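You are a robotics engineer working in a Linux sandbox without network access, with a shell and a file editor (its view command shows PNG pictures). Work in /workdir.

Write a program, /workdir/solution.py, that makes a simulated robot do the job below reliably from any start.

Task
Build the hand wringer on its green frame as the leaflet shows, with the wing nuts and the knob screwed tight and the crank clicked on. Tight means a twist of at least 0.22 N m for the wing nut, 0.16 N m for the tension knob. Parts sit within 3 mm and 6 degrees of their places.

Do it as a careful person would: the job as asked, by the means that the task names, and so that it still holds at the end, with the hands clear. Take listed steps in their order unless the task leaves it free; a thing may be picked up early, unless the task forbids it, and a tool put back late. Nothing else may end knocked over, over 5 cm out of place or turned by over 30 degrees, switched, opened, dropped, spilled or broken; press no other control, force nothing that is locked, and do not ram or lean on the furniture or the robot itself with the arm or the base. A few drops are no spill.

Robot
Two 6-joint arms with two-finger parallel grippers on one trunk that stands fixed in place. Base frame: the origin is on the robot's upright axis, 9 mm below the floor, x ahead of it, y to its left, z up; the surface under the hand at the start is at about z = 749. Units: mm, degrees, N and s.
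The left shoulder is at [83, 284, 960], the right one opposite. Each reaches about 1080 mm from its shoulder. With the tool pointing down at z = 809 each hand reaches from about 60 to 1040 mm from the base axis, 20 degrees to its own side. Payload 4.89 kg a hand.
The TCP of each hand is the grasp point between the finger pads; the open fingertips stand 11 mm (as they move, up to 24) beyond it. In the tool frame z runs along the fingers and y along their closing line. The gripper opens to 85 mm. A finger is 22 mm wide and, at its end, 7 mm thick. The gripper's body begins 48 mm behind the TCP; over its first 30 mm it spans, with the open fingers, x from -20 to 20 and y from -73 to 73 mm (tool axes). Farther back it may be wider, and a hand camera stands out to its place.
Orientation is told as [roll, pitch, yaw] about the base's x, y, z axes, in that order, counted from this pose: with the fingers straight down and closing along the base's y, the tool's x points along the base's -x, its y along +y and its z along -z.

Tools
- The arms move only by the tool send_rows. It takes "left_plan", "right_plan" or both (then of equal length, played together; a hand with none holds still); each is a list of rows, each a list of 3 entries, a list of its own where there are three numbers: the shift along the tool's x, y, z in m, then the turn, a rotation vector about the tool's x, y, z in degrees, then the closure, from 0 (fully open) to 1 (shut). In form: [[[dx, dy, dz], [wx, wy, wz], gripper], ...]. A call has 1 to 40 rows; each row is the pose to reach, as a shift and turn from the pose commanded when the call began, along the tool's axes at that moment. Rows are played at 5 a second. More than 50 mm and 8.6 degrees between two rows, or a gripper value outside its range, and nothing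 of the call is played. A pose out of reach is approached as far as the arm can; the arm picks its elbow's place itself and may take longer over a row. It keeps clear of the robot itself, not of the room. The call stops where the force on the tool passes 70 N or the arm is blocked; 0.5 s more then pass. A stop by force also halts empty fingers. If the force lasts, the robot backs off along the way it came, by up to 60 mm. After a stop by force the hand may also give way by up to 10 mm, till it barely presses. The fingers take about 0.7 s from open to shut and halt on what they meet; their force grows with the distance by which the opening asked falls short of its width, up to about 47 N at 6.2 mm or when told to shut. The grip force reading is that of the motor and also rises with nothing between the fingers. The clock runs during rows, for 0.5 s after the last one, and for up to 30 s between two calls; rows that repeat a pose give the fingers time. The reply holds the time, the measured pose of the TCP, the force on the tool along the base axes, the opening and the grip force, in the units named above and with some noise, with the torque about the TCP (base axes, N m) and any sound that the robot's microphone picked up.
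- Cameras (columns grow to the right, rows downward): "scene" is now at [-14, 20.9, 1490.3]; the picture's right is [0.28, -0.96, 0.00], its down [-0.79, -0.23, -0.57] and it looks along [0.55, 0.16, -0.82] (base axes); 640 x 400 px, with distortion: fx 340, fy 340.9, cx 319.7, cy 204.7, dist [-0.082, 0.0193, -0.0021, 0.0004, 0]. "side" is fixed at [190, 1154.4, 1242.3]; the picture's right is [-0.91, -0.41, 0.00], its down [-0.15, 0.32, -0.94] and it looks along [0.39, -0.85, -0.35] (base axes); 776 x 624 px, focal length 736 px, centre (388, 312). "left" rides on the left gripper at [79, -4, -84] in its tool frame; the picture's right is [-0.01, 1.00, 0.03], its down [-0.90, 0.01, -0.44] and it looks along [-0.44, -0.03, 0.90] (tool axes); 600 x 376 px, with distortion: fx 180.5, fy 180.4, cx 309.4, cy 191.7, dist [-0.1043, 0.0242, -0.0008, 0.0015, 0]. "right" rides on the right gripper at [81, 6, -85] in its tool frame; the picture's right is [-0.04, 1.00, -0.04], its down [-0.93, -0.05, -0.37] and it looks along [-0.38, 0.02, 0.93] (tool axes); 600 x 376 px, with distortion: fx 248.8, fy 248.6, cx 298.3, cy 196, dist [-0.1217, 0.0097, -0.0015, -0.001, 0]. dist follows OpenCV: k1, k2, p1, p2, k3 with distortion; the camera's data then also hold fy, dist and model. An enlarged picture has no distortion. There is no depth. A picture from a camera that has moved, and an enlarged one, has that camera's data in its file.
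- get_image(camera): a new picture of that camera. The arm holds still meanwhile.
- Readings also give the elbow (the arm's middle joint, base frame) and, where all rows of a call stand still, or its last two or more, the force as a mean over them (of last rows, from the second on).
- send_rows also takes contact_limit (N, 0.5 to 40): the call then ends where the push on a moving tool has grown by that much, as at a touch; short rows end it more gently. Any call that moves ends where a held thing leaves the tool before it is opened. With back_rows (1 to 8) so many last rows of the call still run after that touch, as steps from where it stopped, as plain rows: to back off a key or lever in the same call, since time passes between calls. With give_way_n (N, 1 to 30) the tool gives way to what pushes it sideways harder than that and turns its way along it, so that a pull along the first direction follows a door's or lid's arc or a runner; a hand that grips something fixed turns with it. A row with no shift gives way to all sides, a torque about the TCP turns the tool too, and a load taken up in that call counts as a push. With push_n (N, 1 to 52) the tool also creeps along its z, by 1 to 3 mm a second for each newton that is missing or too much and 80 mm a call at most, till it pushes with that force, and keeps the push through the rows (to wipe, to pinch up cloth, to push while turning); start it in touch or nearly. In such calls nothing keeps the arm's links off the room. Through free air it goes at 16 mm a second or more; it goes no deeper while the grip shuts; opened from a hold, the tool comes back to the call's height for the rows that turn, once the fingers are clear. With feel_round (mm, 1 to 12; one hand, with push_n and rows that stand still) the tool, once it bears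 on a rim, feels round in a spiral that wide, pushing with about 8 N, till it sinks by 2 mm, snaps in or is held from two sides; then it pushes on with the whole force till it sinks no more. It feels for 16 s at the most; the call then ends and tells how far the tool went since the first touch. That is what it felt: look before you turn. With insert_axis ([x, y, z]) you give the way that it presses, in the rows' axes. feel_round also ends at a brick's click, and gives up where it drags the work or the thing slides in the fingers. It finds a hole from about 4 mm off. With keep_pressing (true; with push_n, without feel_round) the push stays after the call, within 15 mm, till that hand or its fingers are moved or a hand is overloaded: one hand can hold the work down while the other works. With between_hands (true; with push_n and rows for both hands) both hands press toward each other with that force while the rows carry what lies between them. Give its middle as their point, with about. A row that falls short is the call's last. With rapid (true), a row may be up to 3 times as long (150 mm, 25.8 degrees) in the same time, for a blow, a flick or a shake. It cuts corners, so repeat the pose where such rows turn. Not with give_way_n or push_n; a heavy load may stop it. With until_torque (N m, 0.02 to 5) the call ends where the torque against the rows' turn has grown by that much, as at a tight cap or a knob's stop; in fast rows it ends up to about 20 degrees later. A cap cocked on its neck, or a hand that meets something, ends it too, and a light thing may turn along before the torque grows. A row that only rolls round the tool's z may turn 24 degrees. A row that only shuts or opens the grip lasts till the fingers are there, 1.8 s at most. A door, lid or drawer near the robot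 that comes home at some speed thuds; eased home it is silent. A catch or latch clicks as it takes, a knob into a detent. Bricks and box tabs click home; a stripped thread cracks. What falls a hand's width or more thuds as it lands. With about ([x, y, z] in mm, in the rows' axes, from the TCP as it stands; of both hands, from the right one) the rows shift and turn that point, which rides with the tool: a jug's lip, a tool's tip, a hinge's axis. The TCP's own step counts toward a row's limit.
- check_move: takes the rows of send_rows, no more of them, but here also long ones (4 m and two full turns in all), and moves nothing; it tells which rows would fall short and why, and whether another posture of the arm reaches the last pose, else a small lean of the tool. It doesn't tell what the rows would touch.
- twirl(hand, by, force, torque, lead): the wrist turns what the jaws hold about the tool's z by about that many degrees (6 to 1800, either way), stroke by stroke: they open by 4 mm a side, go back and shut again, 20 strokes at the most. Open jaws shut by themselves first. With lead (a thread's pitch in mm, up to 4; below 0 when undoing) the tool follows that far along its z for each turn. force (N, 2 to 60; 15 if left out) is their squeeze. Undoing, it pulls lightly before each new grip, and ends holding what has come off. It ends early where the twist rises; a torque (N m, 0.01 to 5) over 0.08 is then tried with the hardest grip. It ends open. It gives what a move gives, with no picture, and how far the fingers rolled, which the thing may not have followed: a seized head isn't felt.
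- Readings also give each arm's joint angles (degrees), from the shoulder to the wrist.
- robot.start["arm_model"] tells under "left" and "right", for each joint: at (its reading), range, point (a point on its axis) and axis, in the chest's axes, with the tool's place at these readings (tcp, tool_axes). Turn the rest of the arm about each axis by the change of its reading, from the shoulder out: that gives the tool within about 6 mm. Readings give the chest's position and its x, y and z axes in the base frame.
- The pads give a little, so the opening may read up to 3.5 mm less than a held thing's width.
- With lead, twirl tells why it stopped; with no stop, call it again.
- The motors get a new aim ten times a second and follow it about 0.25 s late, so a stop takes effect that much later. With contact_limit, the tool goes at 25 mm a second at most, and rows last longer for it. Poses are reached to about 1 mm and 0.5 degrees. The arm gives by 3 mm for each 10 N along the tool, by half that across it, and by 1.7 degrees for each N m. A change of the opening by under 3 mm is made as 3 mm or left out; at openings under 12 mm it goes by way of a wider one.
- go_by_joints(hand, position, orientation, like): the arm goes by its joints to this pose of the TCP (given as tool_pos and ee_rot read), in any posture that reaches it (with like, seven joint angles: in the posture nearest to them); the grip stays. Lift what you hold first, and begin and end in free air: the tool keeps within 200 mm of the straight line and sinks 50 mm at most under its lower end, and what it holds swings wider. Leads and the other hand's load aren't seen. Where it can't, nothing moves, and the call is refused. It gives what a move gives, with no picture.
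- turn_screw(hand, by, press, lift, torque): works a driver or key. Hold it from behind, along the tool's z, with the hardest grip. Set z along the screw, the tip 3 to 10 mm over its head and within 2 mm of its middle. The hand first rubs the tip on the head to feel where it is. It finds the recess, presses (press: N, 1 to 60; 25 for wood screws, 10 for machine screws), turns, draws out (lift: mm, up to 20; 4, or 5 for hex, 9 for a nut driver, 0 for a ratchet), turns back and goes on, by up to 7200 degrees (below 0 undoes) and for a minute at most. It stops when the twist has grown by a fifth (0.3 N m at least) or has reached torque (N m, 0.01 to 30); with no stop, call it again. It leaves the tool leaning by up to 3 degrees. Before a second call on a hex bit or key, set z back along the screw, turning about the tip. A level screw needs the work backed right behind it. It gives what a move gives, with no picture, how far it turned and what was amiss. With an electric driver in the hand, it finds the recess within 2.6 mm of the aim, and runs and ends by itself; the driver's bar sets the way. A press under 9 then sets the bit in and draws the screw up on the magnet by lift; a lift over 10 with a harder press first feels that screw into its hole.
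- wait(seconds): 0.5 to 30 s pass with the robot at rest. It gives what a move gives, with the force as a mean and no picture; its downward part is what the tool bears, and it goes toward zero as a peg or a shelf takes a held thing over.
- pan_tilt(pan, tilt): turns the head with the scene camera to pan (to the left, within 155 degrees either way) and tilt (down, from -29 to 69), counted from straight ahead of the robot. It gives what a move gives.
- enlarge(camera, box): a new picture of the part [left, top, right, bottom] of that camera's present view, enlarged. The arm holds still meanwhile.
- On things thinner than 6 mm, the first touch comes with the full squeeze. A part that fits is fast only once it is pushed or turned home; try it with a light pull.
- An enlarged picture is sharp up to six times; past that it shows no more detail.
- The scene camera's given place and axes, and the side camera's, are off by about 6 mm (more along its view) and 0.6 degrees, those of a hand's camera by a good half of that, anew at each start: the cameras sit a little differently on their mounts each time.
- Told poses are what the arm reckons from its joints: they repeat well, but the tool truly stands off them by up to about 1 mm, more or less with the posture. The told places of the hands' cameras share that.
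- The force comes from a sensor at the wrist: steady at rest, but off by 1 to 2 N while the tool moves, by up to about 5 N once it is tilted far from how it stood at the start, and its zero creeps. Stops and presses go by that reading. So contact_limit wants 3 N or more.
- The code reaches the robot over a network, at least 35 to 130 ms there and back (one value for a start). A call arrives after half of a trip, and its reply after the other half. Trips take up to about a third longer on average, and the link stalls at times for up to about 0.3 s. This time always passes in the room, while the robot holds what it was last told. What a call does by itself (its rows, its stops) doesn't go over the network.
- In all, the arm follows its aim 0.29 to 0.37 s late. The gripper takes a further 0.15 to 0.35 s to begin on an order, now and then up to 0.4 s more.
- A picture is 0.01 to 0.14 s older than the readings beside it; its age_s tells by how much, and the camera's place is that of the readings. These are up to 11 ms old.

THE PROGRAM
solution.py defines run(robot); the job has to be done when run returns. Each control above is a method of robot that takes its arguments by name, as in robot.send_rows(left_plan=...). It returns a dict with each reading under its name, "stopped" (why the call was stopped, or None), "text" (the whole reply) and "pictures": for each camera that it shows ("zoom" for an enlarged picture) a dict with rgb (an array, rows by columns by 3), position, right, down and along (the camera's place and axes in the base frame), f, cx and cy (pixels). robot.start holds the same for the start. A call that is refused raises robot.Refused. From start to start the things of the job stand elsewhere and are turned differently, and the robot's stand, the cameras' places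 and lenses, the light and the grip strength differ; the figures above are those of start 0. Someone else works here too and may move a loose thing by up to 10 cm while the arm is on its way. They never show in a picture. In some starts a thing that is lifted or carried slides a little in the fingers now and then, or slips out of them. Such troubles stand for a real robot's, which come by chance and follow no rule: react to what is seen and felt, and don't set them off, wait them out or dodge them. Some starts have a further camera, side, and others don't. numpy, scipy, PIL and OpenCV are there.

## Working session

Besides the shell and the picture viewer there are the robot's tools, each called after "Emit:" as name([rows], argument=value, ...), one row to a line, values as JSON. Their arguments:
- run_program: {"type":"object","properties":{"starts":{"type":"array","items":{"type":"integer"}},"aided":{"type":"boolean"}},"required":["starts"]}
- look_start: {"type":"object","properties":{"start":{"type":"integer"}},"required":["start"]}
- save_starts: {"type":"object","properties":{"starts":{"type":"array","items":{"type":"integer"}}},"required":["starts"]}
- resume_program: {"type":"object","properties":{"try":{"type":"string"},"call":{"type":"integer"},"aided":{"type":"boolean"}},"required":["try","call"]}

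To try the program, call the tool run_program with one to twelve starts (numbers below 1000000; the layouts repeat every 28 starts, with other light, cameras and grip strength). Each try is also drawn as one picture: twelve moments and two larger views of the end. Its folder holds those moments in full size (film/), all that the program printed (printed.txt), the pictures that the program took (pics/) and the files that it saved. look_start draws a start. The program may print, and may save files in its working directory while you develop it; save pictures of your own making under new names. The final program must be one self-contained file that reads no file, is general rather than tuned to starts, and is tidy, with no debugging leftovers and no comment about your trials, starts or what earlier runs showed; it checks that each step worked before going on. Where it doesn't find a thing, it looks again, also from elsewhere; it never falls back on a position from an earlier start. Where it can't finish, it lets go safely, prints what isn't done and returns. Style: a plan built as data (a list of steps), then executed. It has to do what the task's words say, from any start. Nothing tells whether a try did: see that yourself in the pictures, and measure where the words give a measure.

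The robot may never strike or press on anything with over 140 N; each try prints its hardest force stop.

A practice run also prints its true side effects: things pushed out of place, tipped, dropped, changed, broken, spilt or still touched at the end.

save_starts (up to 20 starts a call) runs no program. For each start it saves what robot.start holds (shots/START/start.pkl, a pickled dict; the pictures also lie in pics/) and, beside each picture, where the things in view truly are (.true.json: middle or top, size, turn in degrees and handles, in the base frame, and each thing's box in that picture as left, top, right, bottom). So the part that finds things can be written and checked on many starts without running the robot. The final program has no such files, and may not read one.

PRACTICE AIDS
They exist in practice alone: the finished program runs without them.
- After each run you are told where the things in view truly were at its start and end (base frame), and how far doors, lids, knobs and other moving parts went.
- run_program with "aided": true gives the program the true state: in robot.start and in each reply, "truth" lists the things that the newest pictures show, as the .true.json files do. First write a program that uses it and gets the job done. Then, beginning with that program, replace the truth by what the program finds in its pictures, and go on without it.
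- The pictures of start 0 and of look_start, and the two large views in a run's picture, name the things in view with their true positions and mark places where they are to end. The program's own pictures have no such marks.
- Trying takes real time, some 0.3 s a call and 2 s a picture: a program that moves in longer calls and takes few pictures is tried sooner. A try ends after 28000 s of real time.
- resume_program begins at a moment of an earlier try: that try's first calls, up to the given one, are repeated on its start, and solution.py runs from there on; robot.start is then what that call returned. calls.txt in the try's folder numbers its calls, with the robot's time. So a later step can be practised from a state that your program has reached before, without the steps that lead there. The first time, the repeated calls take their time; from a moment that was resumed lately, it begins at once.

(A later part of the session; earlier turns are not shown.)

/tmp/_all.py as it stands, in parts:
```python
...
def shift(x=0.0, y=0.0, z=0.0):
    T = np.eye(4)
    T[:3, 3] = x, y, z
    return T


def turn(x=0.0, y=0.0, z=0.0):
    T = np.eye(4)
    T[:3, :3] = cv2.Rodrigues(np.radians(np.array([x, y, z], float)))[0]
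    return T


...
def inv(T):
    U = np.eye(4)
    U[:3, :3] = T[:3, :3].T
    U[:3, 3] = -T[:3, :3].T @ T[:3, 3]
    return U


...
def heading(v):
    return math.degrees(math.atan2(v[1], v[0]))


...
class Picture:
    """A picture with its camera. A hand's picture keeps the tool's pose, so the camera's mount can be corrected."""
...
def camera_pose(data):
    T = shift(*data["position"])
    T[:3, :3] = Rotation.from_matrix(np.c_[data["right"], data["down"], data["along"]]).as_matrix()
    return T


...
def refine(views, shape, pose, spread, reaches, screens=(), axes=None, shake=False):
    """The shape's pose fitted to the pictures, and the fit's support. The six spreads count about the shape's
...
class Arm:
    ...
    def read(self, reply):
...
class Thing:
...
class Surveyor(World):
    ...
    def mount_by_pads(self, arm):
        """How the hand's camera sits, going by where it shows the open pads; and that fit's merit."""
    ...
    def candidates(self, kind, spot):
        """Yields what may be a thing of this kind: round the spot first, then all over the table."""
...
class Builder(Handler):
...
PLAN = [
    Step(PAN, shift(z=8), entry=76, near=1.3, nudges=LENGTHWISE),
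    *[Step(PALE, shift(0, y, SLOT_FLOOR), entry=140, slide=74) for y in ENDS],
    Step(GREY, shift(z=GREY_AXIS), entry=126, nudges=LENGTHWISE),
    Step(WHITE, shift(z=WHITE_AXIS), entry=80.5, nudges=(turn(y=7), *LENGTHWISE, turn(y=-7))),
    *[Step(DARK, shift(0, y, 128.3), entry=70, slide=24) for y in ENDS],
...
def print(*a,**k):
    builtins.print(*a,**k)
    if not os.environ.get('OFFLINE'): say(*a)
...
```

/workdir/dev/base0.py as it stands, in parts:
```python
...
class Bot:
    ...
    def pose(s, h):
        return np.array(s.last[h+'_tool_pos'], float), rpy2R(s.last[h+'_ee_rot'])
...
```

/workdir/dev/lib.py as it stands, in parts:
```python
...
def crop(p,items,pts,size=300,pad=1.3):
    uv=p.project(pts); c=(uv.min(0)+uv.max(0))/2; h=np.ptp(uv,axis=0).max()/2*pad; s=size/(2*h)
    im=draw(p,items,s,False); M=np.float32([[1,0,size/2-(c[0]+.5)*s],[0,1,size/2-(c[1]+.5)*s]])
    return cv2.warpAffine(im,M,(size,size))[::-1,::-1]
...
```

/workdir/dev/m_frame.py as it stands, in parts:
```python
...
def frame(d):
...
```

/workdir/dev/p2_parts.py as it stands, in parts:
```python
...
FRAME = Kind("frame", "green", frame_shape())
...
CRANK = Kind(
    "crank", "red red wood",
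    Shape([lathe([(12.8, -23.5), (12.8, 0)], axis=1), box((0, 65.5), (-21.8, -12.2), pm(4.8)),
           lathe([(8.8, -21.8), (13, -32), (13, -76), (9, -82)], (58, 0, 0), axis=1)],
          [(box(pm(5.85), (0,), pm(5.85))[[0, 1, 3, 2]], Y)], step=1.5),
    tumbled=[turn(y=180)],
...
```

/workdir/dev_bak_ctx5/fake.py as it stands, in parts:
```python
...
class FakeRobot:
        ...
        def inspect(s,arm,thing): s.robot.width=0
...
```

View /workdir/runs/064_start386/film.png

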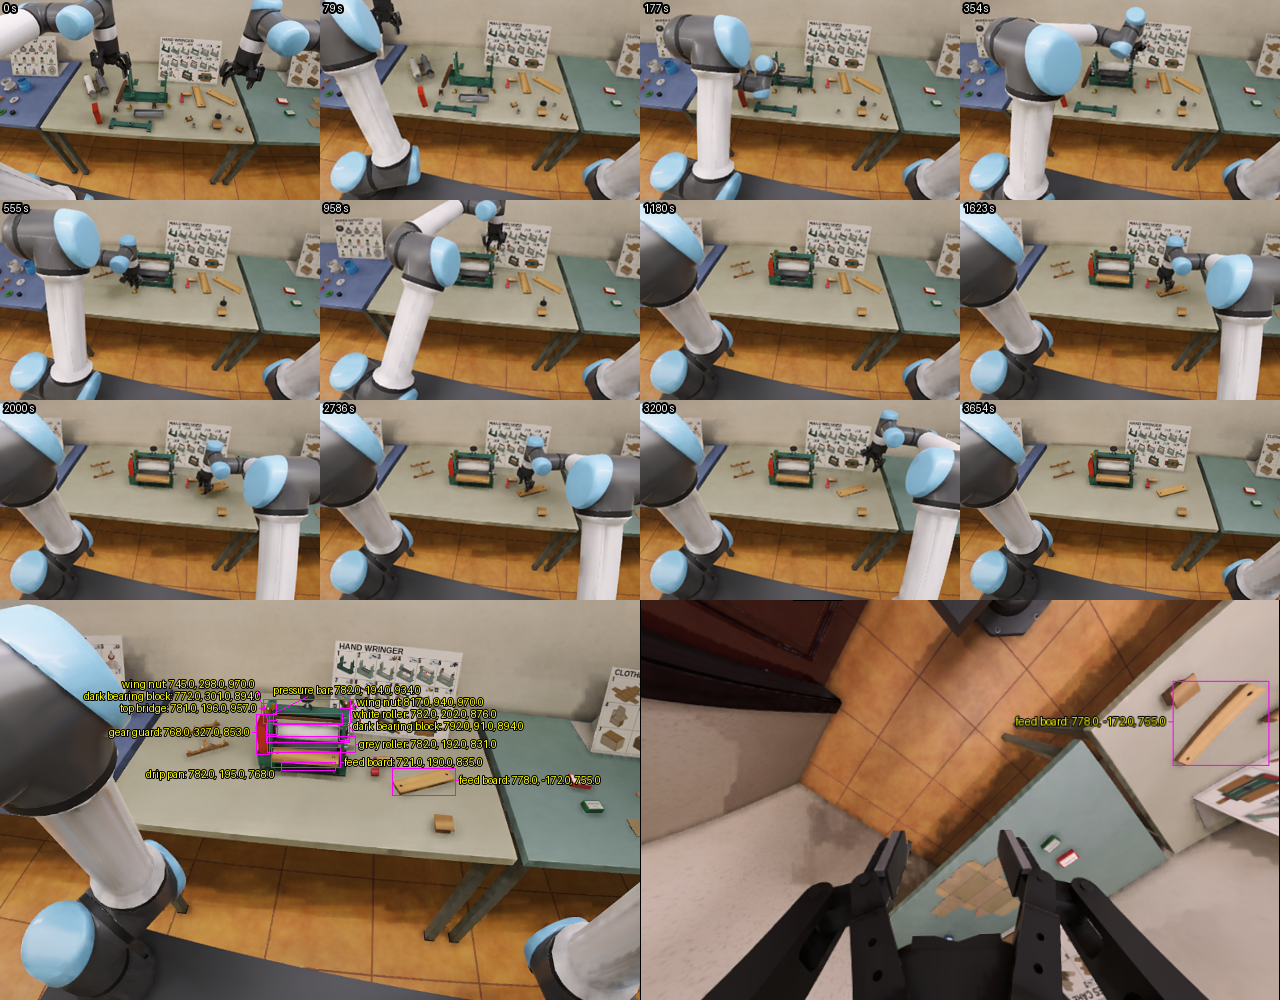

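View /workdir/runs/064_start393/film.png

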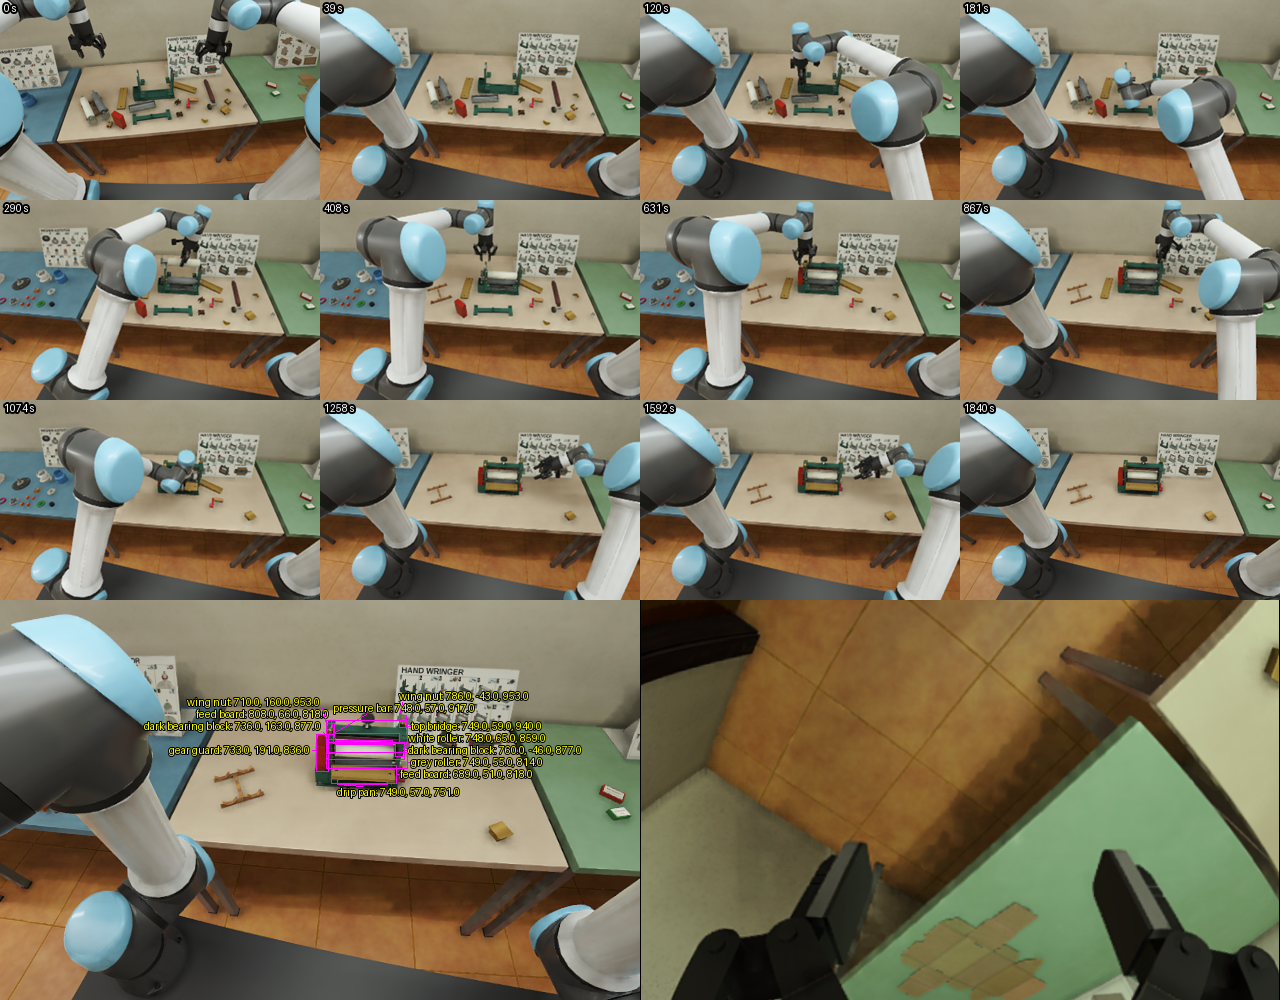

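```bash
cd /workdir; for f in runs/*/state_cal.pkl; do d=$(dirname $f); s=${d##*start}; l=$((s%28)); if [ $l = 22 ] || [ $l = 1 ]; then echo $l $d $(ls $d | grep state_ | tr '\n' ' '); fi; done; cat dev/t_385.py; cat dev/p3_robot.py
```

```text
1 runs/029_start29 state_cal.pkl
22 runs/035_start218 state_1.pkl state_10.pkl state_11.pkl state_12.pkl state_13.pkl state_14.pkl state_15.pkl state_16.pkl state_17.pkl state_18.pkl state_2.pkl state_3.pkl state_4.pkl state_5.pkl state_6.pkl state_7.pkl state_8.pkl state_9.pkl state_cal.pkl
1 runs/038_start225 state_1.pkl state_10.pkl state_11.pkl state_12.pkl state_13.pkl state_14.pkl state_15.pkl state_16.pkl state_17.pkl state_18.pkl state_2.pkl state_3.pkl state_4.pkl state_5.pkl state_6.pkl state_7.pkl state_8.pkl state_9.pkl state_cal.pkl
22 runs/040_start246 state_1.pkl state_10.pkl state_11.pkl state_12.pkl state_13.pkl state_14.pkl state_15.pkl state_16.pkl state_17.pkl state_18.pkl state_2.pkl state_3.pkl state_4.pkl state_5.pkl state_6.pkl state_7.pkl state_8.pkl state_9.pkl state_cal.pkl
1 runs/040_start253 state_13.pkl state_14.pkl state_15.pkl state_16.pkl state_17.pkl state_18.pkl state_cal.pkl
22 runs/047_start274 state_1.pkl state_10.pkl state_11.pkl state_12.pkl state_13.pkl state_14.pkl state_15.pkl state_16.pkl state_17.pkl state_18.pkl state_2.pkl state_3.pkl state_4.pkl state_5.pkl state_6.pkl state_7.pkl state_8.pkl state_9.pkl state_cal.pkl
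1 runs/048_start281 state_1.pkl state_10.pkl state_11.pkl state_12.pkl state_13.pkl state_14.pkl state_15.pkl state_16.pkl state_17.pkl state_18.pkl state_2.pkl state_3.pkl state_4.pkl state_5.pkl state_6.pkl state_7.pkl state_8.pkl state_9.pkl state_cal.pkl
22 runs/051_start302 state_1.pkl state_10.pkl state_11.pkl state_12.pkl state_13.pkl state_14.pkl state_15.pkl state_16.pkl state_17.pkl state_18.pkl state_2.pkl state_3.pkl state_4.pkl state_5.pkl state_6.pkl state_7.pkl state_8.pkl state_9.pkl state_cal.pkl
import sys; sys.argv=['x']
exec(open('lib.py').read()); exec(open('fake.py').read())
R='/workdir/runs/062_start385/pics/'
def raw(n):
    f=glob.glob(R+'%s*.png'%n)[0]; d=json.load(open(f[:-3]+'json')); d['rgb']=np.array(Image.open(f).convert('RGB')); return d
st=pickle.load(open('/workdir/shots/385/start.pkl','rb'))
class Rb:
    start=st
    def get_image(s,camera): return {'pictures':{camera:raw('708_')}}
w=Builder(Rb()); arm=w.arms[0]; arm.mount,_=w.mount_by_pads(arm)
def P(n):
    d=raw('%d_'%n); tool=camera_pose(d)@inv(arm.told_mount); return Picture(d,tool@arm.mount,tool)
w.frame=Thing(FRAME,shift(699.3,242.5,748)@turn(z=-4),'fixed'); w.things=[w.frame]
for s in PLAN[:-1]: w.things.append(Thing(s.kind,w.frame.pose@s.seat,'fitted'))
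w.look_down=lambda *a: [(P(706 if len(a)==3 else 708),arm)]
def trip(*a):
    for n in (711,713,715): arm.look=lambda *a: P(n); yield arm
w.round_trip=trip; VIEWS=[]
def inspected(w,views,*a): VIEWS[:]=views
t=next(w.candidates(CRANK,np.array([700,60,760.]))); w.things.append(t); print('sure',w.inspect(t))
for v in VIEWS:
    c=tones(cv2.GaussianBlur(v.rgb,(0,0),0.7)); pl=c[(v.open>0)&(np.abs(c[...,1:]-0.1)<0.22).all(-1)]; c=c-np.median(pl,0)
    for k,o in enumerate(v.outlines(CRANK.shape,t.pose)):
        m=cv2.fillConvexPoly(np.zeros(v.open.shape,np.uint8),o,1,shift=4)>0
        print(k,np.median(c[m],0),np.median(v.rgb[m],0),{p:int(v.maps[p][m].mean()) for p in v.maps if p in ('red','wood','brass','brown','vivid','ruddy')})


# ---------------------------------------------------------------- the arms and cameras

class Trouble(Exception):
    """Something did not go as it should; the step looks again and retries."""


class Stubborn(Trouble):
    """Trouble that has outlasted many tries, as when a part is nowhere to be seen."""


DOWN = turn(y=180)
SCATTER = np.diag([0.3, 0.3, 0.3, 0.2, 0.2, 0.2]) ** 2


def upright_tool(x, y, z, yaw=0.0):
    return shift(x, y, z) @ turn(z=yaw) @ DOWN


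def between(A, B, length=40.0, angle=7.5):
    """Poses in even steps from A (left out) to B."""
    d = six_of(inv(A) @ B)
    n = max(1, math.ceil(np.linalg.norm(d[:3]) / length), math.ceil(np.linalg.norm(d[3:]) / angle))
    return [A @ motion(d * k / n) for k in range(1, n + 1)]


def enlarged(robot, camera, view, points, margin):
    """An enlarged picture of the part of the view that holds the points."""
    near = np.atleast_2d(points)
    near = near[(near - view.pose[:3, 3]) @ view.pose[:3, 2] > 25]
    size = np.array([view.width, view.height], float)
    uv = np.clip(view.project(near), 0, size) if len(near) else np.array([[0, 0], size])
    pad = margin * view.scale(near.mean(0)) if len(near) else 0
    half = size / 2 * np.clip(((np.ptp(uv, axis=0) + 2 * pad) / size).max(), 1 / 6, 1)
    if half[0] > 0.42 * size[0]:
        return robot.get_image(camera=camera)["pictures"][camera]
    middle = np.clip((uv.min(0) + uv.max(0)) / 2, half, size - half)
    return robot.enlarge(camera=camera, box=[int(v) for v in np.r_[middle - half, middle + half]])["pictures"]["zoom"]


class Arm:
    def __init__(self, robot, name):
        self.robot, self.name = robot, name
        self.side = 1 if name == "left" else -1
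        model = robot.start["arm_model"][name]
        point, axis = np.array(model["point"]) + robot.start["chest position"], np.array(model["axis"])
        across, wrist = axis[1], point[6] + axis[6] * ((point[5] - point[6]) @ axis[6])
        self.shoulder = np.r_[point[0, :2], point[1, 2]]
        self.upper, self.fore, self.knuckle = (np.linalg.norm(np.cross(b - a, across)) for a, b in
                                               ((point[1], point[3]), (point[3], point[4]), (point[4], wrist)))
        self.offset = (wrist - point[0]) @ across
        self.hand = np.linalg.norm(np.array(model["tcp"]) + robot.start["chest position"] - wrist)
        self.sense = -np.sign(axis[6] @ (np.array(model["tcp"]) + robot.start["chest position"] - wrist))
        self.closure, self.load = 0.0, None
        self.barred = []          # places beyond which the wrist did not get
        self.leeway = 0           # by how much it may go beyond what is easy for it
        self.read(robot.start)
        self.aim, self.doubt = self.pose, 0.05 * SCATTER
        self.view = Picture(robot.start["pictures"][name])
        self.dazzled = (self.view.rgb.max(2) > 250).mean() > 0.3      # its camera shows outlines, but no true colours
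        self.told_mount = inv(self.pose) @ self.view.pose
        self.mount = self.told_mount.copy()

    def read(self, reply):
        self.pose = shift(*reply[self.name + "_tool_pos"])
        self.pose[:3, :3] = Rotation.from_euler("xyz", reply[self.name + "_ee_rot"], degrees=True).as_matrix() @ DOWN[:3, :3]
        self.gap = reply[self.name + "_finger_gap"]
        self.force = np.array(reply[self.name + "_contact_force"])
        self.torque = np.array(reply[self.name + "_wrist_torque"])
        self.spin = self.sense * reply[self.name + "_joint angles"][-1]
        self.reply = reply
        return reply

    def posture(self, tool):
        """For a pose of the tool: the arm's heading, the wrist's spin and points along the arm's last links,
        or None where the arm cannot take it with ease."""
        z = tool[:3, 2]
        wrist = tool[:3, 3] - self.hand * z
        span = wrist - self.shoulder
        if math.hypot(*span[:2]) < abs(self.offset) + 60 or (wrist[0] < 230 - self.leeway and abs(wrist[1]) < 300) \
                or any(np.linalg.norm(wrist - point) < 45 - self.leeway for point in self.barred):
            return None
        course = math.atan2(span[1], span[0]) - math.asin(self.offset / math.hypot(*span[:2]))
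        ahead = np.array([math.cos(course), math.sin(course), 0])
        across = np.array([-ahead[1], ahead[0], 0])
        if abs(z @ across) > 0.93 + self.leeway / 3000:
            return None
        link = unit(np.cross(z, across))
        knuckle = wrist - self.knuckle * link
        r, h = (knuckle - self.shoulder) @ ahead, knuckle[2] - self.shoulder[2]
        cosine = (r * r + h * h - self.upper ** 2 - self.fore ** 2) / (2 * self.upper * self.fore)
        if not -0.88 - self.leeway / 3000 < cosine < 0.975 + min(self.leeway, 45) / 3000:
            return None
        bend = math.acos(cosine)
        lean = math.atan2(r, h) - math.atan2(self.fore * math.sin(bend), self.upper + self.fore * cosine)
        pitch = math.degrees(lean + bend + math.atan2(link[2], link @ ahead))
        spin = math.degrees(math.atan2(-np.cross(link, tool[:3, 0]) @ -z, -link @ tool[:3, 0]))
        if not -55 < pitch < 262:
            return None
        elbow = self.shoulder + self.upper * (math.sin(lean) * ahead + math.cos(lean) * Z)
        forearm = knuckle - self.offset * across
        outward = -np.sign(self.offset) * across
        links = ((wrist + 45 * z, wrist - 20 * z), (wrist, knuckle - 20 * link),
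                 (knuckle, forearm + 25 * outward), (forearm, elbow))
        links = np.vstack([np.linspace(a, b, 2 + int(np.linalg.norm(a - b) / 35)) for a, b in links])
        to_other_arm = np.linalg.norm(links[:, :2] - self.shoulder[:2] * [1, -1], axis=1).min()
        to_trunk = math.hypot(*(elbow + self.offset * across)[:2])
        if to_other_arm < 300 - self.leeway or to_trunk < 170 - self.leeway / 3:
            return None
        return math.degrees(course), spin, links

    def reckon(self, aim, doubt=0.0, at_rest=True):
        """Rows count from the commanded pose, which is not told: it is tracked, and drawn toward the measured one."""
        step = inv(self.aim) @ aim
        carry = np.kron(np.eye(2), step[:3, :3].T)
        carry[:3, 3:] = step[:3, :3].T @ np.cross(np.radians(step[:3, 3]), np.eye(3))
        self.aim, self.doubt = aim, carry @ self.doubt @ carry.T + (doubt + 0.003) * SCATTER
        miss = six_of(inv(aim) @ self.pose)
        if np.linalg.norm(miss[:3]) > 12: say("  MISS", self.robot._n, miss, at_rest, self.force, self.reply[self.name + "_joint angles"])      # dev
        if at_rest and np.linalg.norm(self.force[:2]) < 4 and abs(self.force[2]) < 9:
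            if miss @ np.linalg.solve(self.doubt + SCATTER, miss) > 40:
                self.doubt += 20 * SCATTER
            gain = self.doubt @ np.linalg.inv(self.doubt + SCATTER)
            self.aim, self.doubt = aim @ motion(gain @ miss), self.doubt - gain @ self.doubt

    def halted(self, expected):
        """Whether the last call stopped early, as it might. Any other stop is trouble, and so is a load that is gone."""
        stopped = self.reply["stopped"] or ""
        if self.load and (self.gap < self.load.gap - 4 or "left the tool" in stopped):
            say("  SLIP", self.robot._n, stopped[:60], self.gap, self.load.gap, self.pose[:3, 3], self.pose[:3, 3] - self.load.thing.centre)      # dev
            raise Trouble("the %s slipped from the fingers" % self.load.thing.kind.name)
        if stopped and not expected:
            raise Trouble(stopped)
        return bool(stopped)

    def follow(self, poses, gap=None, settle=0, **stops):
        """Plays the poses, as rows; returns whether one of the stops ended them."""
        if gap is not None:
            self.closure = float(np.clip(1 - gap / FULL_GAP, 0, 1))
        poses = list(poses) + [poses[-1]] * settle
        while poses:
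            back, rows = inv(self.aim), []
            for pose in poses[:40]:
                d = six_of(back @ pose)
                if np.linalg.norm(d[3:]) > 165:
                    break
                rows.append([(d[:3] / 1000).tolist(), d[3:].tolist(), self.closure])
            if self.read(self.robot.send_rows(**{self.name + "_plan": rows}, **stops))["stopped"]:
                line = [T for a, b in zip([self.aim] + poses, poses[:len(rows)]) for T in between(a, b, 0.5, 0.5)]
                self.reckon(min(line, key=lambda T: sum(apart(T, self.pose))), 2)
            else:
                self.reckon(poses[len(rows) - 1], at_rest=len(rows) == len(poses))
            if self.halted(stops):
                return True
            if sum(apart(self.pose, poses[len(rows) - 1])) > 40:
                self.barred.append(self.pose[:3, 3] - self.hand * self.pose[:3, 2])
                self.reckon(self.pose, 2)
                raise Trouble("the %s arm fell short" % self.name)
            poses = poses[len(rows):]
            if poses:
                poses = between(self.aim, poses[0], 48, 8.4) + poses[1:]
        return False

    def move(self, goal, length=40.0, angle=7.5, **options):
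        return self.follow(between(self.aim, goal, length, angle), **options)

    def settle_at(self, goal):
        """Goes gently to a nearby pose, exactly if it is in free air."""
        for _ in range(3):
            if self.move(goal, 5, 2, settle=1, contact_limit=12) or apart(self.pose, goal)[0] < 0.7:
                break

    def feel_to(self, goal, limit=6.0, length=3.0):
        """Goes straight to the pose, slowly; returns whether the tool met something on the way."""
        return self.move(goal, length, 1.5, contact_limit=limit)

    def roll(self, angle, step=22.5, pitch=0.0, **stops):
        """Turns the tool about its own axis, along a thread of that pitch; returns whether a stop ended the turn."""
        count = max(1, math.ceil(abs(angle) / step))
        for turns in np.array_split(np.full(count, angle / count), math.ceil(count / 40)):
            before = self.spin
            rows = [[[0, 0, pitch * a / 360e3], [0, 0, a], self.closure] for a in turns.cumsum().tolist()]
            stopped = self.read(self.robot.send_rows(**{self.name + "_plan": rows}, **stops))["stopped"]
            done = before - self.spin if stopped else turns.sum()
            self.reckon(self.aim @ shift(z=pitch * done / 360) @ turn(z=done), 2 if stopped else 0)
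            if self.halted(stops):
                return True
        return False

    def retreat(self, length=50):
        """Draws the hand back along its fingers, as far as the arm goes with ease."""
        poses = between(self.aim, self.aim @ shift(z=-length), 15)
        self.follow(poses[:2] + list(itertools.takewhile(self.posture, poses[2:])), settle=1)

    def set_gap(self, gap):
        self.follow([self.aim], gap)

    def look(self, points, margin=12.0):
        self.view.pose = self.pose @ self.mount
        data = enlarged(self.robot, self.name, self.view, points, margin)
        tool = camera_pose(data) @ inv(self.told_mount)
        return Picture(data, tool @ self.mount, tool)

    def screen(self, picture):
        return gripper(round(min(max(self.gap, 0), FULL_GAP)), False), picture.tool
```

```bash
cd /workdir; grep -n "" runs/064_start393/calls.txt | sed -n '545,716p' | cut -c1-200 | awk 'NR%1==0' | grep -v "enlarge\|get_image" | head -60; ls runs/064_start393/pics/*.png | sed 's/.*\///' | sort -n | tail -110 | tr '\n' ' '; cat dev/mont.py
```

```text
545:545 1258.2 s send_rows
546:546 1259.7 s send_rows
547:547 1265.1 s send_rows
549:549 1267.7 s send_rows
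551:551 1272.7 s send_rows
553:553 1276.0 s send_rows
555:555 1278.5 s send_rows
557:557 1283.3 s send_rows
559:559 1307.0 s send_rows
560:560 1308.5 s send_rows
561:561 1313.9 s send_rows
563:563 1316.5 s send_rows
565:565 1321.5 s send_rows
567:567 1324.7 s send_rows
569:569 1327.2 s send_rows
571:571 1332.1 s send_rows
573:573 1356.1 s send_rows
574:574 1357.6 s send_rows
575:575 1363.0 s send_rows
577:577 1365.6 s send_rows
579:579 1370.6 s send_rows
581:581 1373.9 s send_rows
583:583 1376.4 s send_rows
585:585 1381.1 s send_rows
587:587 1403.5 s send_rows
588:588 1405.1 s send_rows
589:589 1410.4 s send_rows
591:591 1413.0 s send_rows
593:593 1418.0 s send_rows
595:595 1421.3 s send_rows
597:597 1423.8 s send_rows
599:599 1428.3 s send_rows
601:601 1450.3 s send_rows
602:602 1451.9 s send_rows
603:603 1457.3 s send_rows
605:605 1459.8 s send_rows
607:607 1464.8 s send_rows
609:609 1468.0 s send_rows
611:611 1470.5 s send_rows
613:613 1475.1 s send_rows
615:615 1497.5 s send_rows
616:616 1499.1 s send_rows
617:617 1504.5 s send_rows
619:619 1507.1 s send_rows
621:621 1512.1 s send_rows
623:623 1515.5 s send_rows
625:625 1518.0 s send_rows
627:627 1522.7 s send_rows
629:629 1544.8 s send_rows
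630:630 1546.3 s send_rows
631:631 1551.7 s send_rows
633:633 1554.3 s send_rows
635:635 1559.3 s send_rows
637:637 1562.6 s send_rows
639:639 1565.1 s send_rows
641:641 1569.8 s send_rows
643:643 1592.4 s send_rows
644:644 1593.9 s send_rows
645:645 1599.3 s send_rows
647:647 1601.9 s send_rows
397_zoom.png 418_zoom.png 437_zoom.png 456_zoom.png 459_zoom.png 463_zoom.png 466_right.png 478_zoom.png 489_zoom.png 508_zoom.png 510_zoom.png 514_zoom.png 517_zoom.png 519_zoom.png 526_zoom.png 529_zoom.png 533_right.png 536_right.png 538_right.png 544_right.png 548_zoom.png 552_zoom.png 555_zoom.png 557_zoom.png 563_zoom.png 566_zoom.png 568_zoom.png 572_zoom.png 575_zoom.png 581_zoom.png 583_zoom.png 585_zoom.png 587_right.png 589_right.png 591_zoom.png 593_zoom.png 595_zoom.png 597_zoom.png 602_right.png 604_right.png 606_zoom.png 608_zoom.png 610_zoom.png 612_zoom.png 616_right.png 618_right.png 620_zoom.png 623_zoom.png 625_zoom.png 627_zoom.png 631_right.png 633_right.png 635_zoom.png 637_zoom.png 639_zoom.png 641_zoom.png 646_right.png 648_right.png 650_zoom.png 652_zoom.png 654_zoom.png 656_zoom.png 660_right.png 662_right.png 664_zoom.png 666_zoom.png 668_zoom.png 670_zoom.png 675_right.png 677_right.png 679_zoom.png 681_zoom.png 683_zoom.png 685_zoom.png 689_right.png 691_right.png 693_zoom.png 695_zoom.png 697_zoom.png 699_zoom.png 704_right.png 706_right.png 708_zoom.png 710_zoom.png 712_zoom.png 714_zoom.png 718_right.png 720_right.png 722_zoom.png 724_zoom.png 726_zoom.png 728_zoom.png 733_right.png 735_right.png 737_zoom.png 739_zoom.png 741_zoom.png 743_zoom.png 747_right.png 749_right.png 751_zoom.png 753_zoom.png 755_zoom.png 757_zoom.png 762_right.png 764_right.png 766_zoom.png 768_zoom.png 770_zoom.png 772_zoom.png import sys
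from PIL import Image, ImageDraw
import os
def mont(files, out, cols=2, scale=1.0, label=True):
    ims=[Image.open(f).convert('RGB') for f in files]
    ims=[i.resize((int(i.width*scale),int(i.height*scale)),Image.LANCZOS) if scale!=1 else i for i in ims]
    w=max(i.width for i in ims); h=max(i.height for i in ims)
    W=Image.new('RGB',(w*cols,h*((len(ims)+cols-1)//cols)))
    for k,i in enumerate(ims):
        if label: ImageDraw.Draw(i).text((3,3),os.path.basename(files[k])[:-4],fill=(255,255,0))
        W.paste(i,((k%cols)*w,(k//cols)*h))
    W.save(out)
if __name__=='__main__':
    mont(sys.argv[4:], sys.argv[1], int(sys.argv[2]), float(sys.argv[3]))
```

Emit:
save_starts(starts=[386,393])

```text
shots/386: start.pkl, pics/000_scene.true.json, pics/000_right.true.json, pics/000_left.true.json, pics/000_side.true.json
shots/393: start.pkl, pics/000_scene.true.json, pics/000_right.true.json, pics/000_left.true.json, pics/000_side.true.json
```

```bash
cd /workdir/runs/064_start393/pics; python3 /workdir/dev/mont.py /tmp/m.png 3 0.8 568_zoom.png 572_zoom.png 575_zoom.png 581_zoom.png 583_zoom.png 585_zoom.png 587_right.png 589_right.png 591_zoom.png 593_zoom.png 595_zoom.png 597_zoom.png
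```

```text
(no output)
```

View /tmp/m.png

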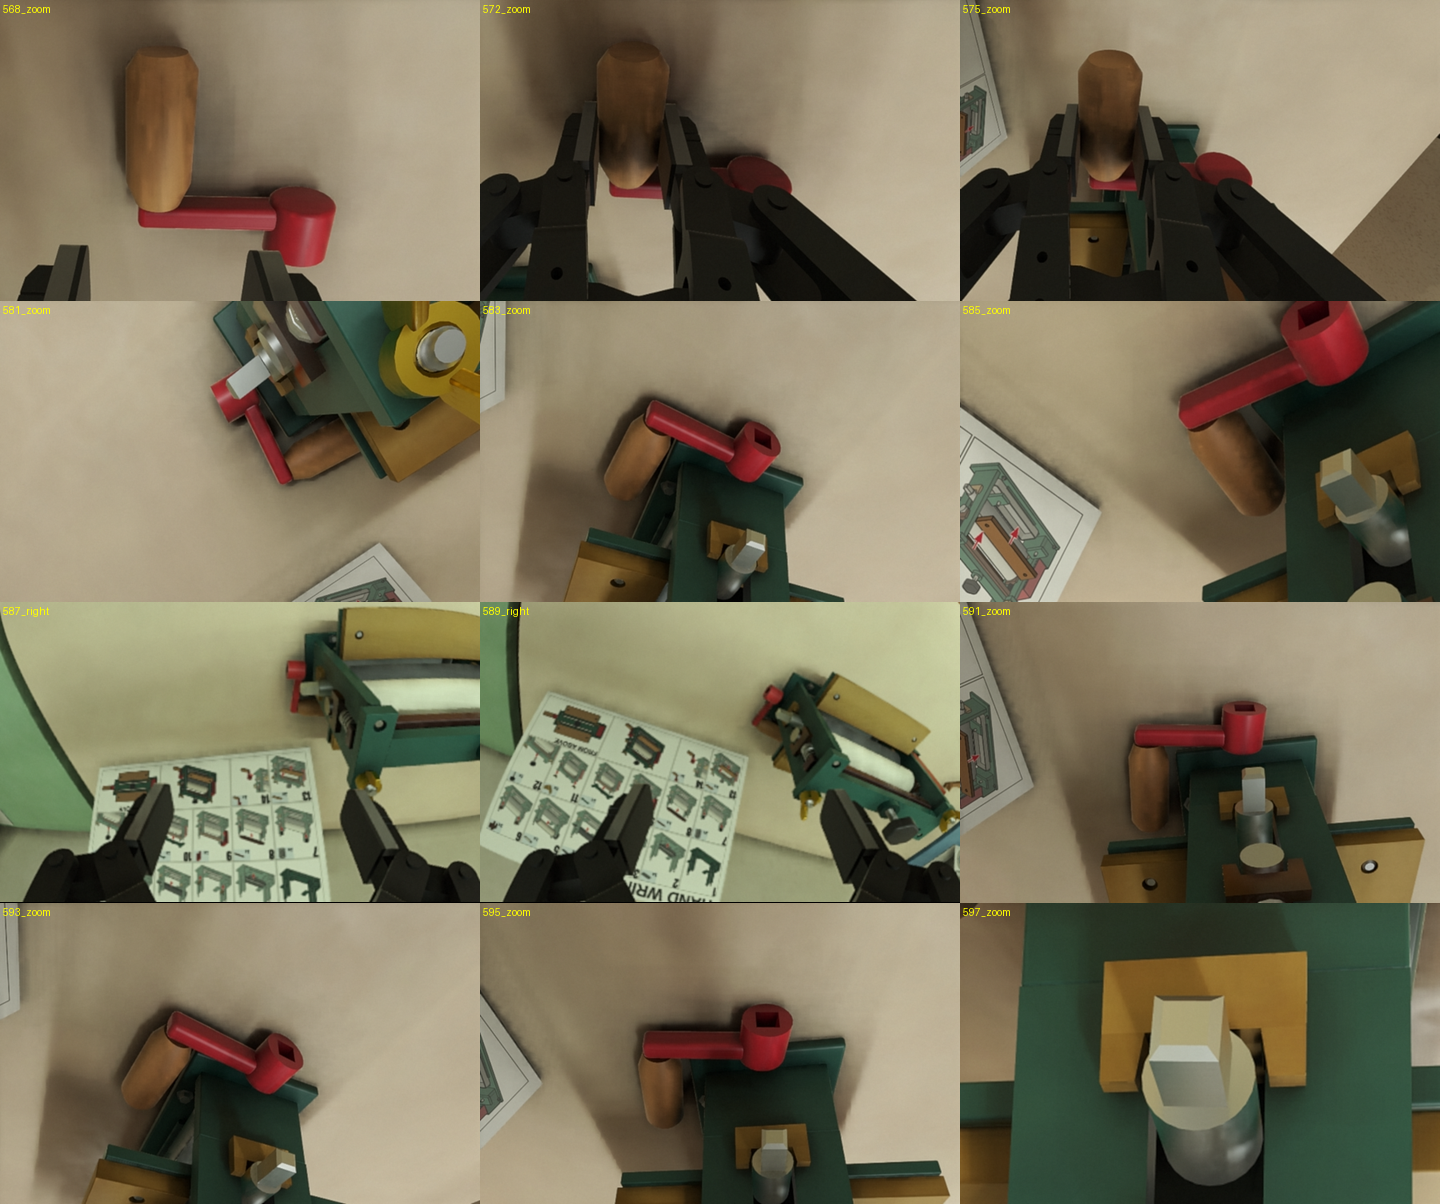

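```bash
cd /workdir/dev; cat > t_393.py <<'E'
import sys; sys.argv=['x']
exec(open('lib.py').read()); exec(open('fake.py').read())
R='/workdir/runs/064_start393/pics/'
def raw(n):
    f=glob.glob(R+'%s*.png'%n)[0]; d=json.load(open(f[:-3]+'json')); d['rgb']=np.array(Image.open(f).convert('RGB')); return d
st=pickle.load(open('/workdir/shots/393/start.pkl','rb'))
class Rb:
    start=st
    def get_image(s,camera): return {'pictures':{camera:raw('589_')}}
w=Builder(Rb()); arm=w.arms[1]; arm.mount,_=w.mount_by_pads(arm)
def P(n):
    d=raw('%d_'%n); tool=camera_pose(d)@inv(arm.told_mount); return Picture(d,tool@arm.mount,tool)
ps=[P(n) for n in (581,583,585,591,593,595)]
F,s=refine(ps,FRAME.shape,shift(748.5,57,732)@turn(z=7),(3,3,3,0.1,0.1,2),(6,4,3,2,1,0.6),[])
print(F[:3,3],heading(F[:3,0]),s)
w.frame=Thing(FRAME,F,'fixed'); w.things=[w.frame]
for s in PLAN[:-1]: w.things.append(Thing(s.kind,w.frame.pose@s.seat,'fitted'))
w.look_down=lambda *a: [(P(587 if len(a)==3 else 589),arm)]
def trip(*a):
    for n in (591,593,595): arm.look=lambda *a: P(n); yield arm
w.round_trip=trip; VIEWS=[]
def inspected(w,views,*a): VIEWS[:]=views
t=next(w.candidates(CRANK,np.array([790,-70,750.]))); w.things.append(t); print('sure',w.inspect(t))
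print(inv(F)@t.pose); pickle.dump((F,inv(F)@t.pose),open('/tmp/c393.pkl','wb'))
Image.fromarray(np.hstack([crop(p,[(CRANK.shape,t.pose)],t.corners,400) for p in ps[3:]])).save('/tmp/m.png')
E
python3 t_393.py 2>&1 | tail -12; sed -n '/^class Grasp/,/^PALE/p' p2_parts.py | head -120; grep -n -A14 "^CRANK\|^BOARD" p2_parts.py
```

```text
pads right 0.88 [-1.4  -0.8   0.95  0.09  0.21 -0.05]
[747.72  59.24 731.59] 6.732945006059154 0.56916085920697
 sightings crank [(np.float64(0.64), [794.0, -46.0]), (np.float64(0.64), [794.0, -46.0]), (np.float64(0.64), [794.0, -46.0]), (np.float64(0.3), [1014.0, -357.0]), (np.float64(0.21), [1016.0, -380.0])]
  best pose [(0, np.float64(0.22), np.float64(0.24), [-0.0, 0.0, 1.0]), (8, np.float64(0.34), np.float64(0.36), [-0.0, 0.0, 1.0]), (361, np.float64(0.88), np.float64(0.73), [0.0, -0.0, -1.0]), (361, np.float64(0.88), np.float64(0.73), [0.0, -0.0, -1.0]), (363, np.float64(0.88), np.float64(0.73), [0.0, -0.0, -1.0])]
 inspect crank 0.88 0.73 [794.38 -47.02 744.95] [ 0. -0. -1.] 
sure 0.8397825079328372
[[   0.99   -0.12    0.     -0.03]
 [  -0.12   -0.99   -0.   -148.09]
 [   0.      0.     -1.     13.63]
 [   0.      0.      0.      1.  ]]
class Grasp:
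    pose: np.ndarray      # of the tool, in the part's axes
    width: float
    cost: float = 0.0
    slack: float = 13.0   # how much wider the fingers open

    @property
    def opening(self):
        return min(FULL_GAP, self.width + self.slack)

    def narrow(self):
        return replace(self, slack=7.0)


ALL_ROUND = tuple(range(-180, 180, 15))


def pinches(points, closing, width, beyond, tilts=(0,), approach=-Z):
    """Grasps that close through one of the points and whose fingertips reach so far beyond it; the tool is
    tilted about the closing line, and either way round. Earlier points and depths are the better ones."""
    found = []
    for (i, point), (j, depth), tilt in itertools.product(enumerate(points), enumerate(beyond), tilts):
        z = turn(*closing * tilt)[:3, :3] @ approach
        T = shift(*(point + z * (depth - fingertip(width))))
        T[:3, :3] = np.c_[np.cross(closing, z), closing, z]
        found += [Grasp(T @ turn(z=spin), width, 0.5 * i + j + abs(tilt) / 15) for spin in (0, 180)]
    return found


def along(ys, z):
    return [(0, y, z) for y in ys]


# ---------------------------------------------------------------- the wringer
# The frame's axes: x across it, y along the rollers toward the gears, z up from the table under its middle.

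POST_Y, POST_TOP, SLOT_FLOOR, STUD_TOP = 105.0, 198.0, 58.0, 226.3
GREY_AXIS, WHITE_AXIS, BAR_TOP, BRIDGE_TOP = 82.0, 127.5, 191.0, 210.0
STUDS = ((-26.0, POST_Y), (26.0, -POST_Y))


def rim(radius, at, axis=2, side=1):
    return lathe([(radius, 0)], at, axis, 16), side * np.eye(3)[axis]


def peg(radius, bottom, top, x=0.0, y=0.0, chamfer=1.2):
    return lathe([(radius, bottom), (radius, top - chamfer), (radius - chamfer, top)], (x, y, 0), sides=16)


def frame_shape():
    post = np.vstack([box((10.5, 36), (100, 110), (SLOT_FLOOR, POST_TOP - 5)), box((13.5, 36), (101.5, 108.5), (POST_TOP,))])
    solids = mirrored([post, box((30.2, 83.8), (73.2, 99.8), (73, 80)), peg(3.5, 80, 91.3, 60, 82)], 0, 1)
    solids += mirrored([box(pm(36), (100, 110), (8, SLOT_FLOOR)), box(pm(19.8), (88, 91), (8, 12))], 1)
    solids += mirrored([box((28, 31), pm(59.8), (8, 12)), box((32.8, 36.6), (110, 149), (50, 60)),
                        box((24, 32.8), (110, 117), (50, 59))], 0)
    solids += [box(pm(44.6), (-121.8, 150.5), (0, 8)), box(pm(36.6), (110, 149), (8, 50)),
               box(pm(36.6), (149, 152.3), (50, 60.5))]
    for x, y in STUDS:
        solids += [peg(4, POST_TOP, STUD_TOP, x, y, 1.0), peg(3.85, POST_TOP, 208.3, -x, y)]
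    return Shape(solids, step=3.0)


def bearing_solids():
    horn = np.vstack([box((10.3, 18), (5.7, 11.7), (14,)), box((11.8, 18), (7.1, 11.7), (23,))])
    return [box(pm(10), pm(5.7), (0, 14))] + mirrored([box(pm(18), (5.7, 11.7), (0, 14))], 1) + mirrored([horn], 0, 1)


def roller_solids():
    return [lathe([(21, -91.5), (23, -89.5), (23, 89.5), (21, 91.5)], axis=1, sides=32),
            lathe([(9.9, -120.5), (9.9, 120.5)], axis=1), lathe([(25.8, 120.5), (25.8, 132.5)], axis=1)]


def pan_outline(inset, z):
    corner = np.array([(19.9, 79.9, z)]) + (6 - inset) * np.array([X, unit(X + Y), Y])
    return np.vstack([corner, corner[::-1] * [-1, 1, 1], corner * [-1, -1, 1], corner[::-1] * [1, -1, 1]])


def nut_solids():
    outline = ((6, 1.8), (11.5, 1.8), (19.8, 12), (19.8, 21.3), (12.8, 21.3), (6, 10))
    return [lathe([(9, 0), (9, 11)])] + mirrored([np.array([(x, y, z) for x, z in outline for y in pm(1.8)])], 0)


def knob_solids():
    head = lathe([(10.2, 44.6), (19.1, 48.4), (19.1, 59), (17.6, 60.5)], sides=36)
    lobes = 1 + 0.04 * np.cos(6 * np.arctan2(head[:, 1:2], head[:, :1])) * [1, 1, 0]
    return [head * lobes, lathe([(4, 0), (4.9, 1), (4.9, 44.6)], sides=16)]


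def leaflet_shape():
    lean = turn(y=30)
    cells = [box((0,), (y, y + 134.4), (z, z + 87))[[0, 1, 3, 2]] for y in (-201.6, -67.2, 67.2) for z in (8, 95, 182)]
    return Shape([apply(lean, box((0, 2), pm(210), (0, 297)))], [(apply(lean, cell), -lean[:3, 0]) for cell in cells], step=6.0)


def spins(step, height=0.0):
    """Turns about z in these steps; with a height, also those of a part of that height turned upside down."""
    flips = [UPRIGHT] + [shift(z=height) @ turn(y=180)] * bool(height)
    return [flip @ turn(z=angle) for flip in flips for angle in range(0, 360, step)]


UPRIGHT = np.eye(4)


@dataclass(eq=False)
class Kind:
    name: str
    paints: str                   # of its solids, in order; the last one is for all the rest
    shape: Shape
    detail: Shape = None          # its shape with inner walls or coils, where only these tell how it lies
    count: int = 1
    twins: tuple = (UPRIGHT,)     # turns that leave it the same
    faces: tuple = (UPRIGHT,)     # turns from its own axes to the ways in which it lies; it is set down on the first
    tumbled: tuple = ()           # further ways in which it may come to lie
    toppling: tuple = ()          # leans from which it topples onto the first face, or toward it
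    holds: tuple = ()             # grasps with which it is fitted
    others: tuple = ()            # further grasps, to move it or to turn it over on the table
    raised: float = 0.0           # how far above the table it is kept
    round: bool = False           # whether its turn about its own z is of no account
    play: float = 90.0            # how far a round thing may be turned against the fingers that take it
251:BOARD = Kind(
252-    "feed board", "wood", Shape([box(pm(26), pm(97), (0, 12))], [rim(4.25, (0, y, 12)) for y in pm(82)]),
253-    count=2, twins=spins(180), tumbled=[turn(y=90)], toppling=[turn(y=40)],
254-    holds=[grasp for depth, tilts in ((4.5, (0,)), (2.5, pm(15)), (0, pm(30)), (-1.5, pm(37)))
255-           for grasp in pinches(along((0, 25, -25, 50, -50), 7), X, 52, (depth,), tilts)],
256-    others=pinches(along((75,), 7), X, 52, (4.5, 0), SLIGHT) + pinches([(-16, y, 6) for y in (0, *pm(60))], Z, 12, (8,), (0,), X))
257:CRANK = Kind(
258-    "crank", "red red wood",
259-    Shape([lathe([(12.8, -23.5), (12.8, 0)], axis=1), box((0, 65.5), (-21.8, -12.2), pm(4.8)),
260-           lathe([(8.8, -21.8), (13, -32), (13, -76), (9, -82)], (58, 0, 0), axis=1)],
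261-          [(box(pm(5.85), (0,), pm(5.85))[[0, 1, 3, 2]], Y)], step=1.5),
262-    tumbled=[turn(y=180)],
263-    holds=[g for side in (-Z, Z) for g in pinches([(58, -45, 0), (58, -62, 0)], X, 26, (10, 7, 5), SLIGHT, side)],
264-    others=[g for side in (-Z, Z) for g in pinches([(28, -17, 0)], Y, 9.8, (9, 4), SLIGHT, side)
265-            + pinches([(0, -12, 0)], Y, 23.5, (8, 4), SLIGHT, side)])
266-SQUARE = Shape([np.vstack([box(pm(5.5), (-17.3, 0), pm(5.5)), box(pm(4), (-18.8,), pm(4))]),      # the grey roller's end
267-                lathe([(9.9, 0), (9.9, 3.5)], axis=1)], step=0.7)
268-STAND = Kind(
269-    "wooden stand", "wood", Shape([box(pm(26), pm(26), (0, 3.3)), box(pm(20), pm(20), (3.3, 24))]),
270-    twins=spins(90), faces=[UPRIGHT, turn(x=180)])
271-CRADLE = Kind("cradle", "wood", Shape([box(pm(20), pm(49), (0, 5))] + mirrored([box(pm(72), (48, 62), (0, 8))], 1)))
```

```bash
cd /workdir/runs/064_start386; sed -n '470,560p' calls.txt | awk '{printf "%s:%s:%s ", $1,$2,substr($4,1,3)}'; echo; ls pics/*.png | sed 's/.*\///' | sort -n | awk -F_ '$1>480 && $1<700' | tr '\n' ' '; cd /workdir; for r in 047_start274 051_start302 040_start246; do echo; echo $r; grep -n "relay feed\|== feed\|feed board" runs/$r/log.txt | grep -v locate | cut -c1-160| head; done
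```

```text
470:1053.2:sen 471:1054.5:sen 472:1056.2:sen 473:1056.3:enl 474:1062.5:sen 475:1065.5:sen 476:1065.6:enl 477:1066.9:sen 478:1069.4:sen 479:1071.3:sen 480:1071.4:enl 481:1074.1:sen 482:1080.9:sen 483:1083.2:sen 484:1083.2:enl 485:1085.0:sen 486:1089.0:sen 487:1092.0:sen 488:1093.7:sen 489:1095.4:sen 490:1101.5:sen 491:1103.2:sen 492:1103.3:enl 493:1104.9:sen 494:1106.6:sen 495:1108.5:sen 496:1114.0:sen 497:1115.4:sen 498:1118.8:sen 499:1121.0:sen 500:1125.2:sen 501:1126.5:sen 502:1130.0:sen 503:1130.1:enl 504:1131.3:sen 505:1132.4:sen 506:1133.5:sen 507:1135.0:sen 508:1138.9:sen 509:1140.2:sen 510:1143.7:sen 511:1146.2:sen 512:1150.9:sen 513:1152.2:sen 514:1155.7:sen 515:1157.8:sen 516:1162.0:sen 517:1162.8:sen 518:1163.7:sen 519:1164.6:sen 520:1165.5:sen 521:1166.4:sen 522:1167.3:sen 523:1168.6:sen 524:1170.3:sen 525:1170.3:enl 526:1180.0:sen 527:1185.9:sen 528:1185.9:enl 529:1187.5:sen 530:1190.0:sen 531:1192.1:sen 532:1192.2:enl 533:1195.0:sen 534:1201.1:sen 535:1201.2:enl 536:1203.4:sen 537:1203.4:enl 538:1206.2:sen 539:1207.3:sen 540:1210.2:sen 541:1211.4:sen 542:1213.3:sen 543:1213.4:enl 544:1219.6:sen 545:1219.7:enl 546:1221.4:sen 547:1223.9:sen 548:1226.0:sen 549:1226.0:enl 550:1228.7:sen 551:1232.0:sen 552:1232.0:enl 553:1234.1:sen 554:1234.2:enl 555:1235.5:sen 556:1237.2:sen 557:1238.9:sen 558:1240.2:sen 559:1241.9:sen 560:1241.9:enl 
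487_zoom.png 506_zoom.png 523_zoom.png 527_zoom.png 531_zoom.png 535_zoom.png 543_zoom.png 555_zoom.png 577_zoom.png 581_zoom.png 585_zoom.png 588_zoom.png 590_zoom.png 596_zoom.png 598_zoom.png 602_zoom.png 605_zoom.png 607_zoom.png 613_zoom.png 617_zoom.png 621_zoom.png 625_zoom.png 627_zoom.png 633_zoom.png 636_zoom.png 640_zoom.png 644_zoom.png 646_zoom.png 652_zoom.png 656_zoom.png 660_zoom.png 664_zoom.png 666_zoom.png 672_zoom.png 675_zoom.png 679_zoom.png 683_zoom.png 685_zoom.png 691_zoom.png 697_zoom.png 
047_start274
237:== feed board right 0.5 22
244:DONE feed board 540 1207.9 1235 102
245:relay feed board right 52 13.0 0.0 [ 776.79 -170.86  748.36] [0. 0. 1.]
257:== feed board left 2.47 22
264:DONE feed board 576 1280.4 1306 109

051_start302
246:== feed board right 0.5 22
253:DONE feed board 533 1236.9 1332 91
254:relay feed board right 52 13.0 0.0 [ 776.52 -169.87  749.  ] [0. 0. 1.]
266:== feed board left 2.5 22
273:DONE feed board 568 1310.6 1404 97

040_start246
274:== feed board right 0.5 22
281:DONE feed board 640 1529.0 1525 164
282:relay feed board right 52 13.0 0.0 [ 777.34 -171.51  748.8 ] [0. 0. 1.]
294:== feed board left 2.47 22
301:DONE feed board 675 1601.9 1600 171
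```

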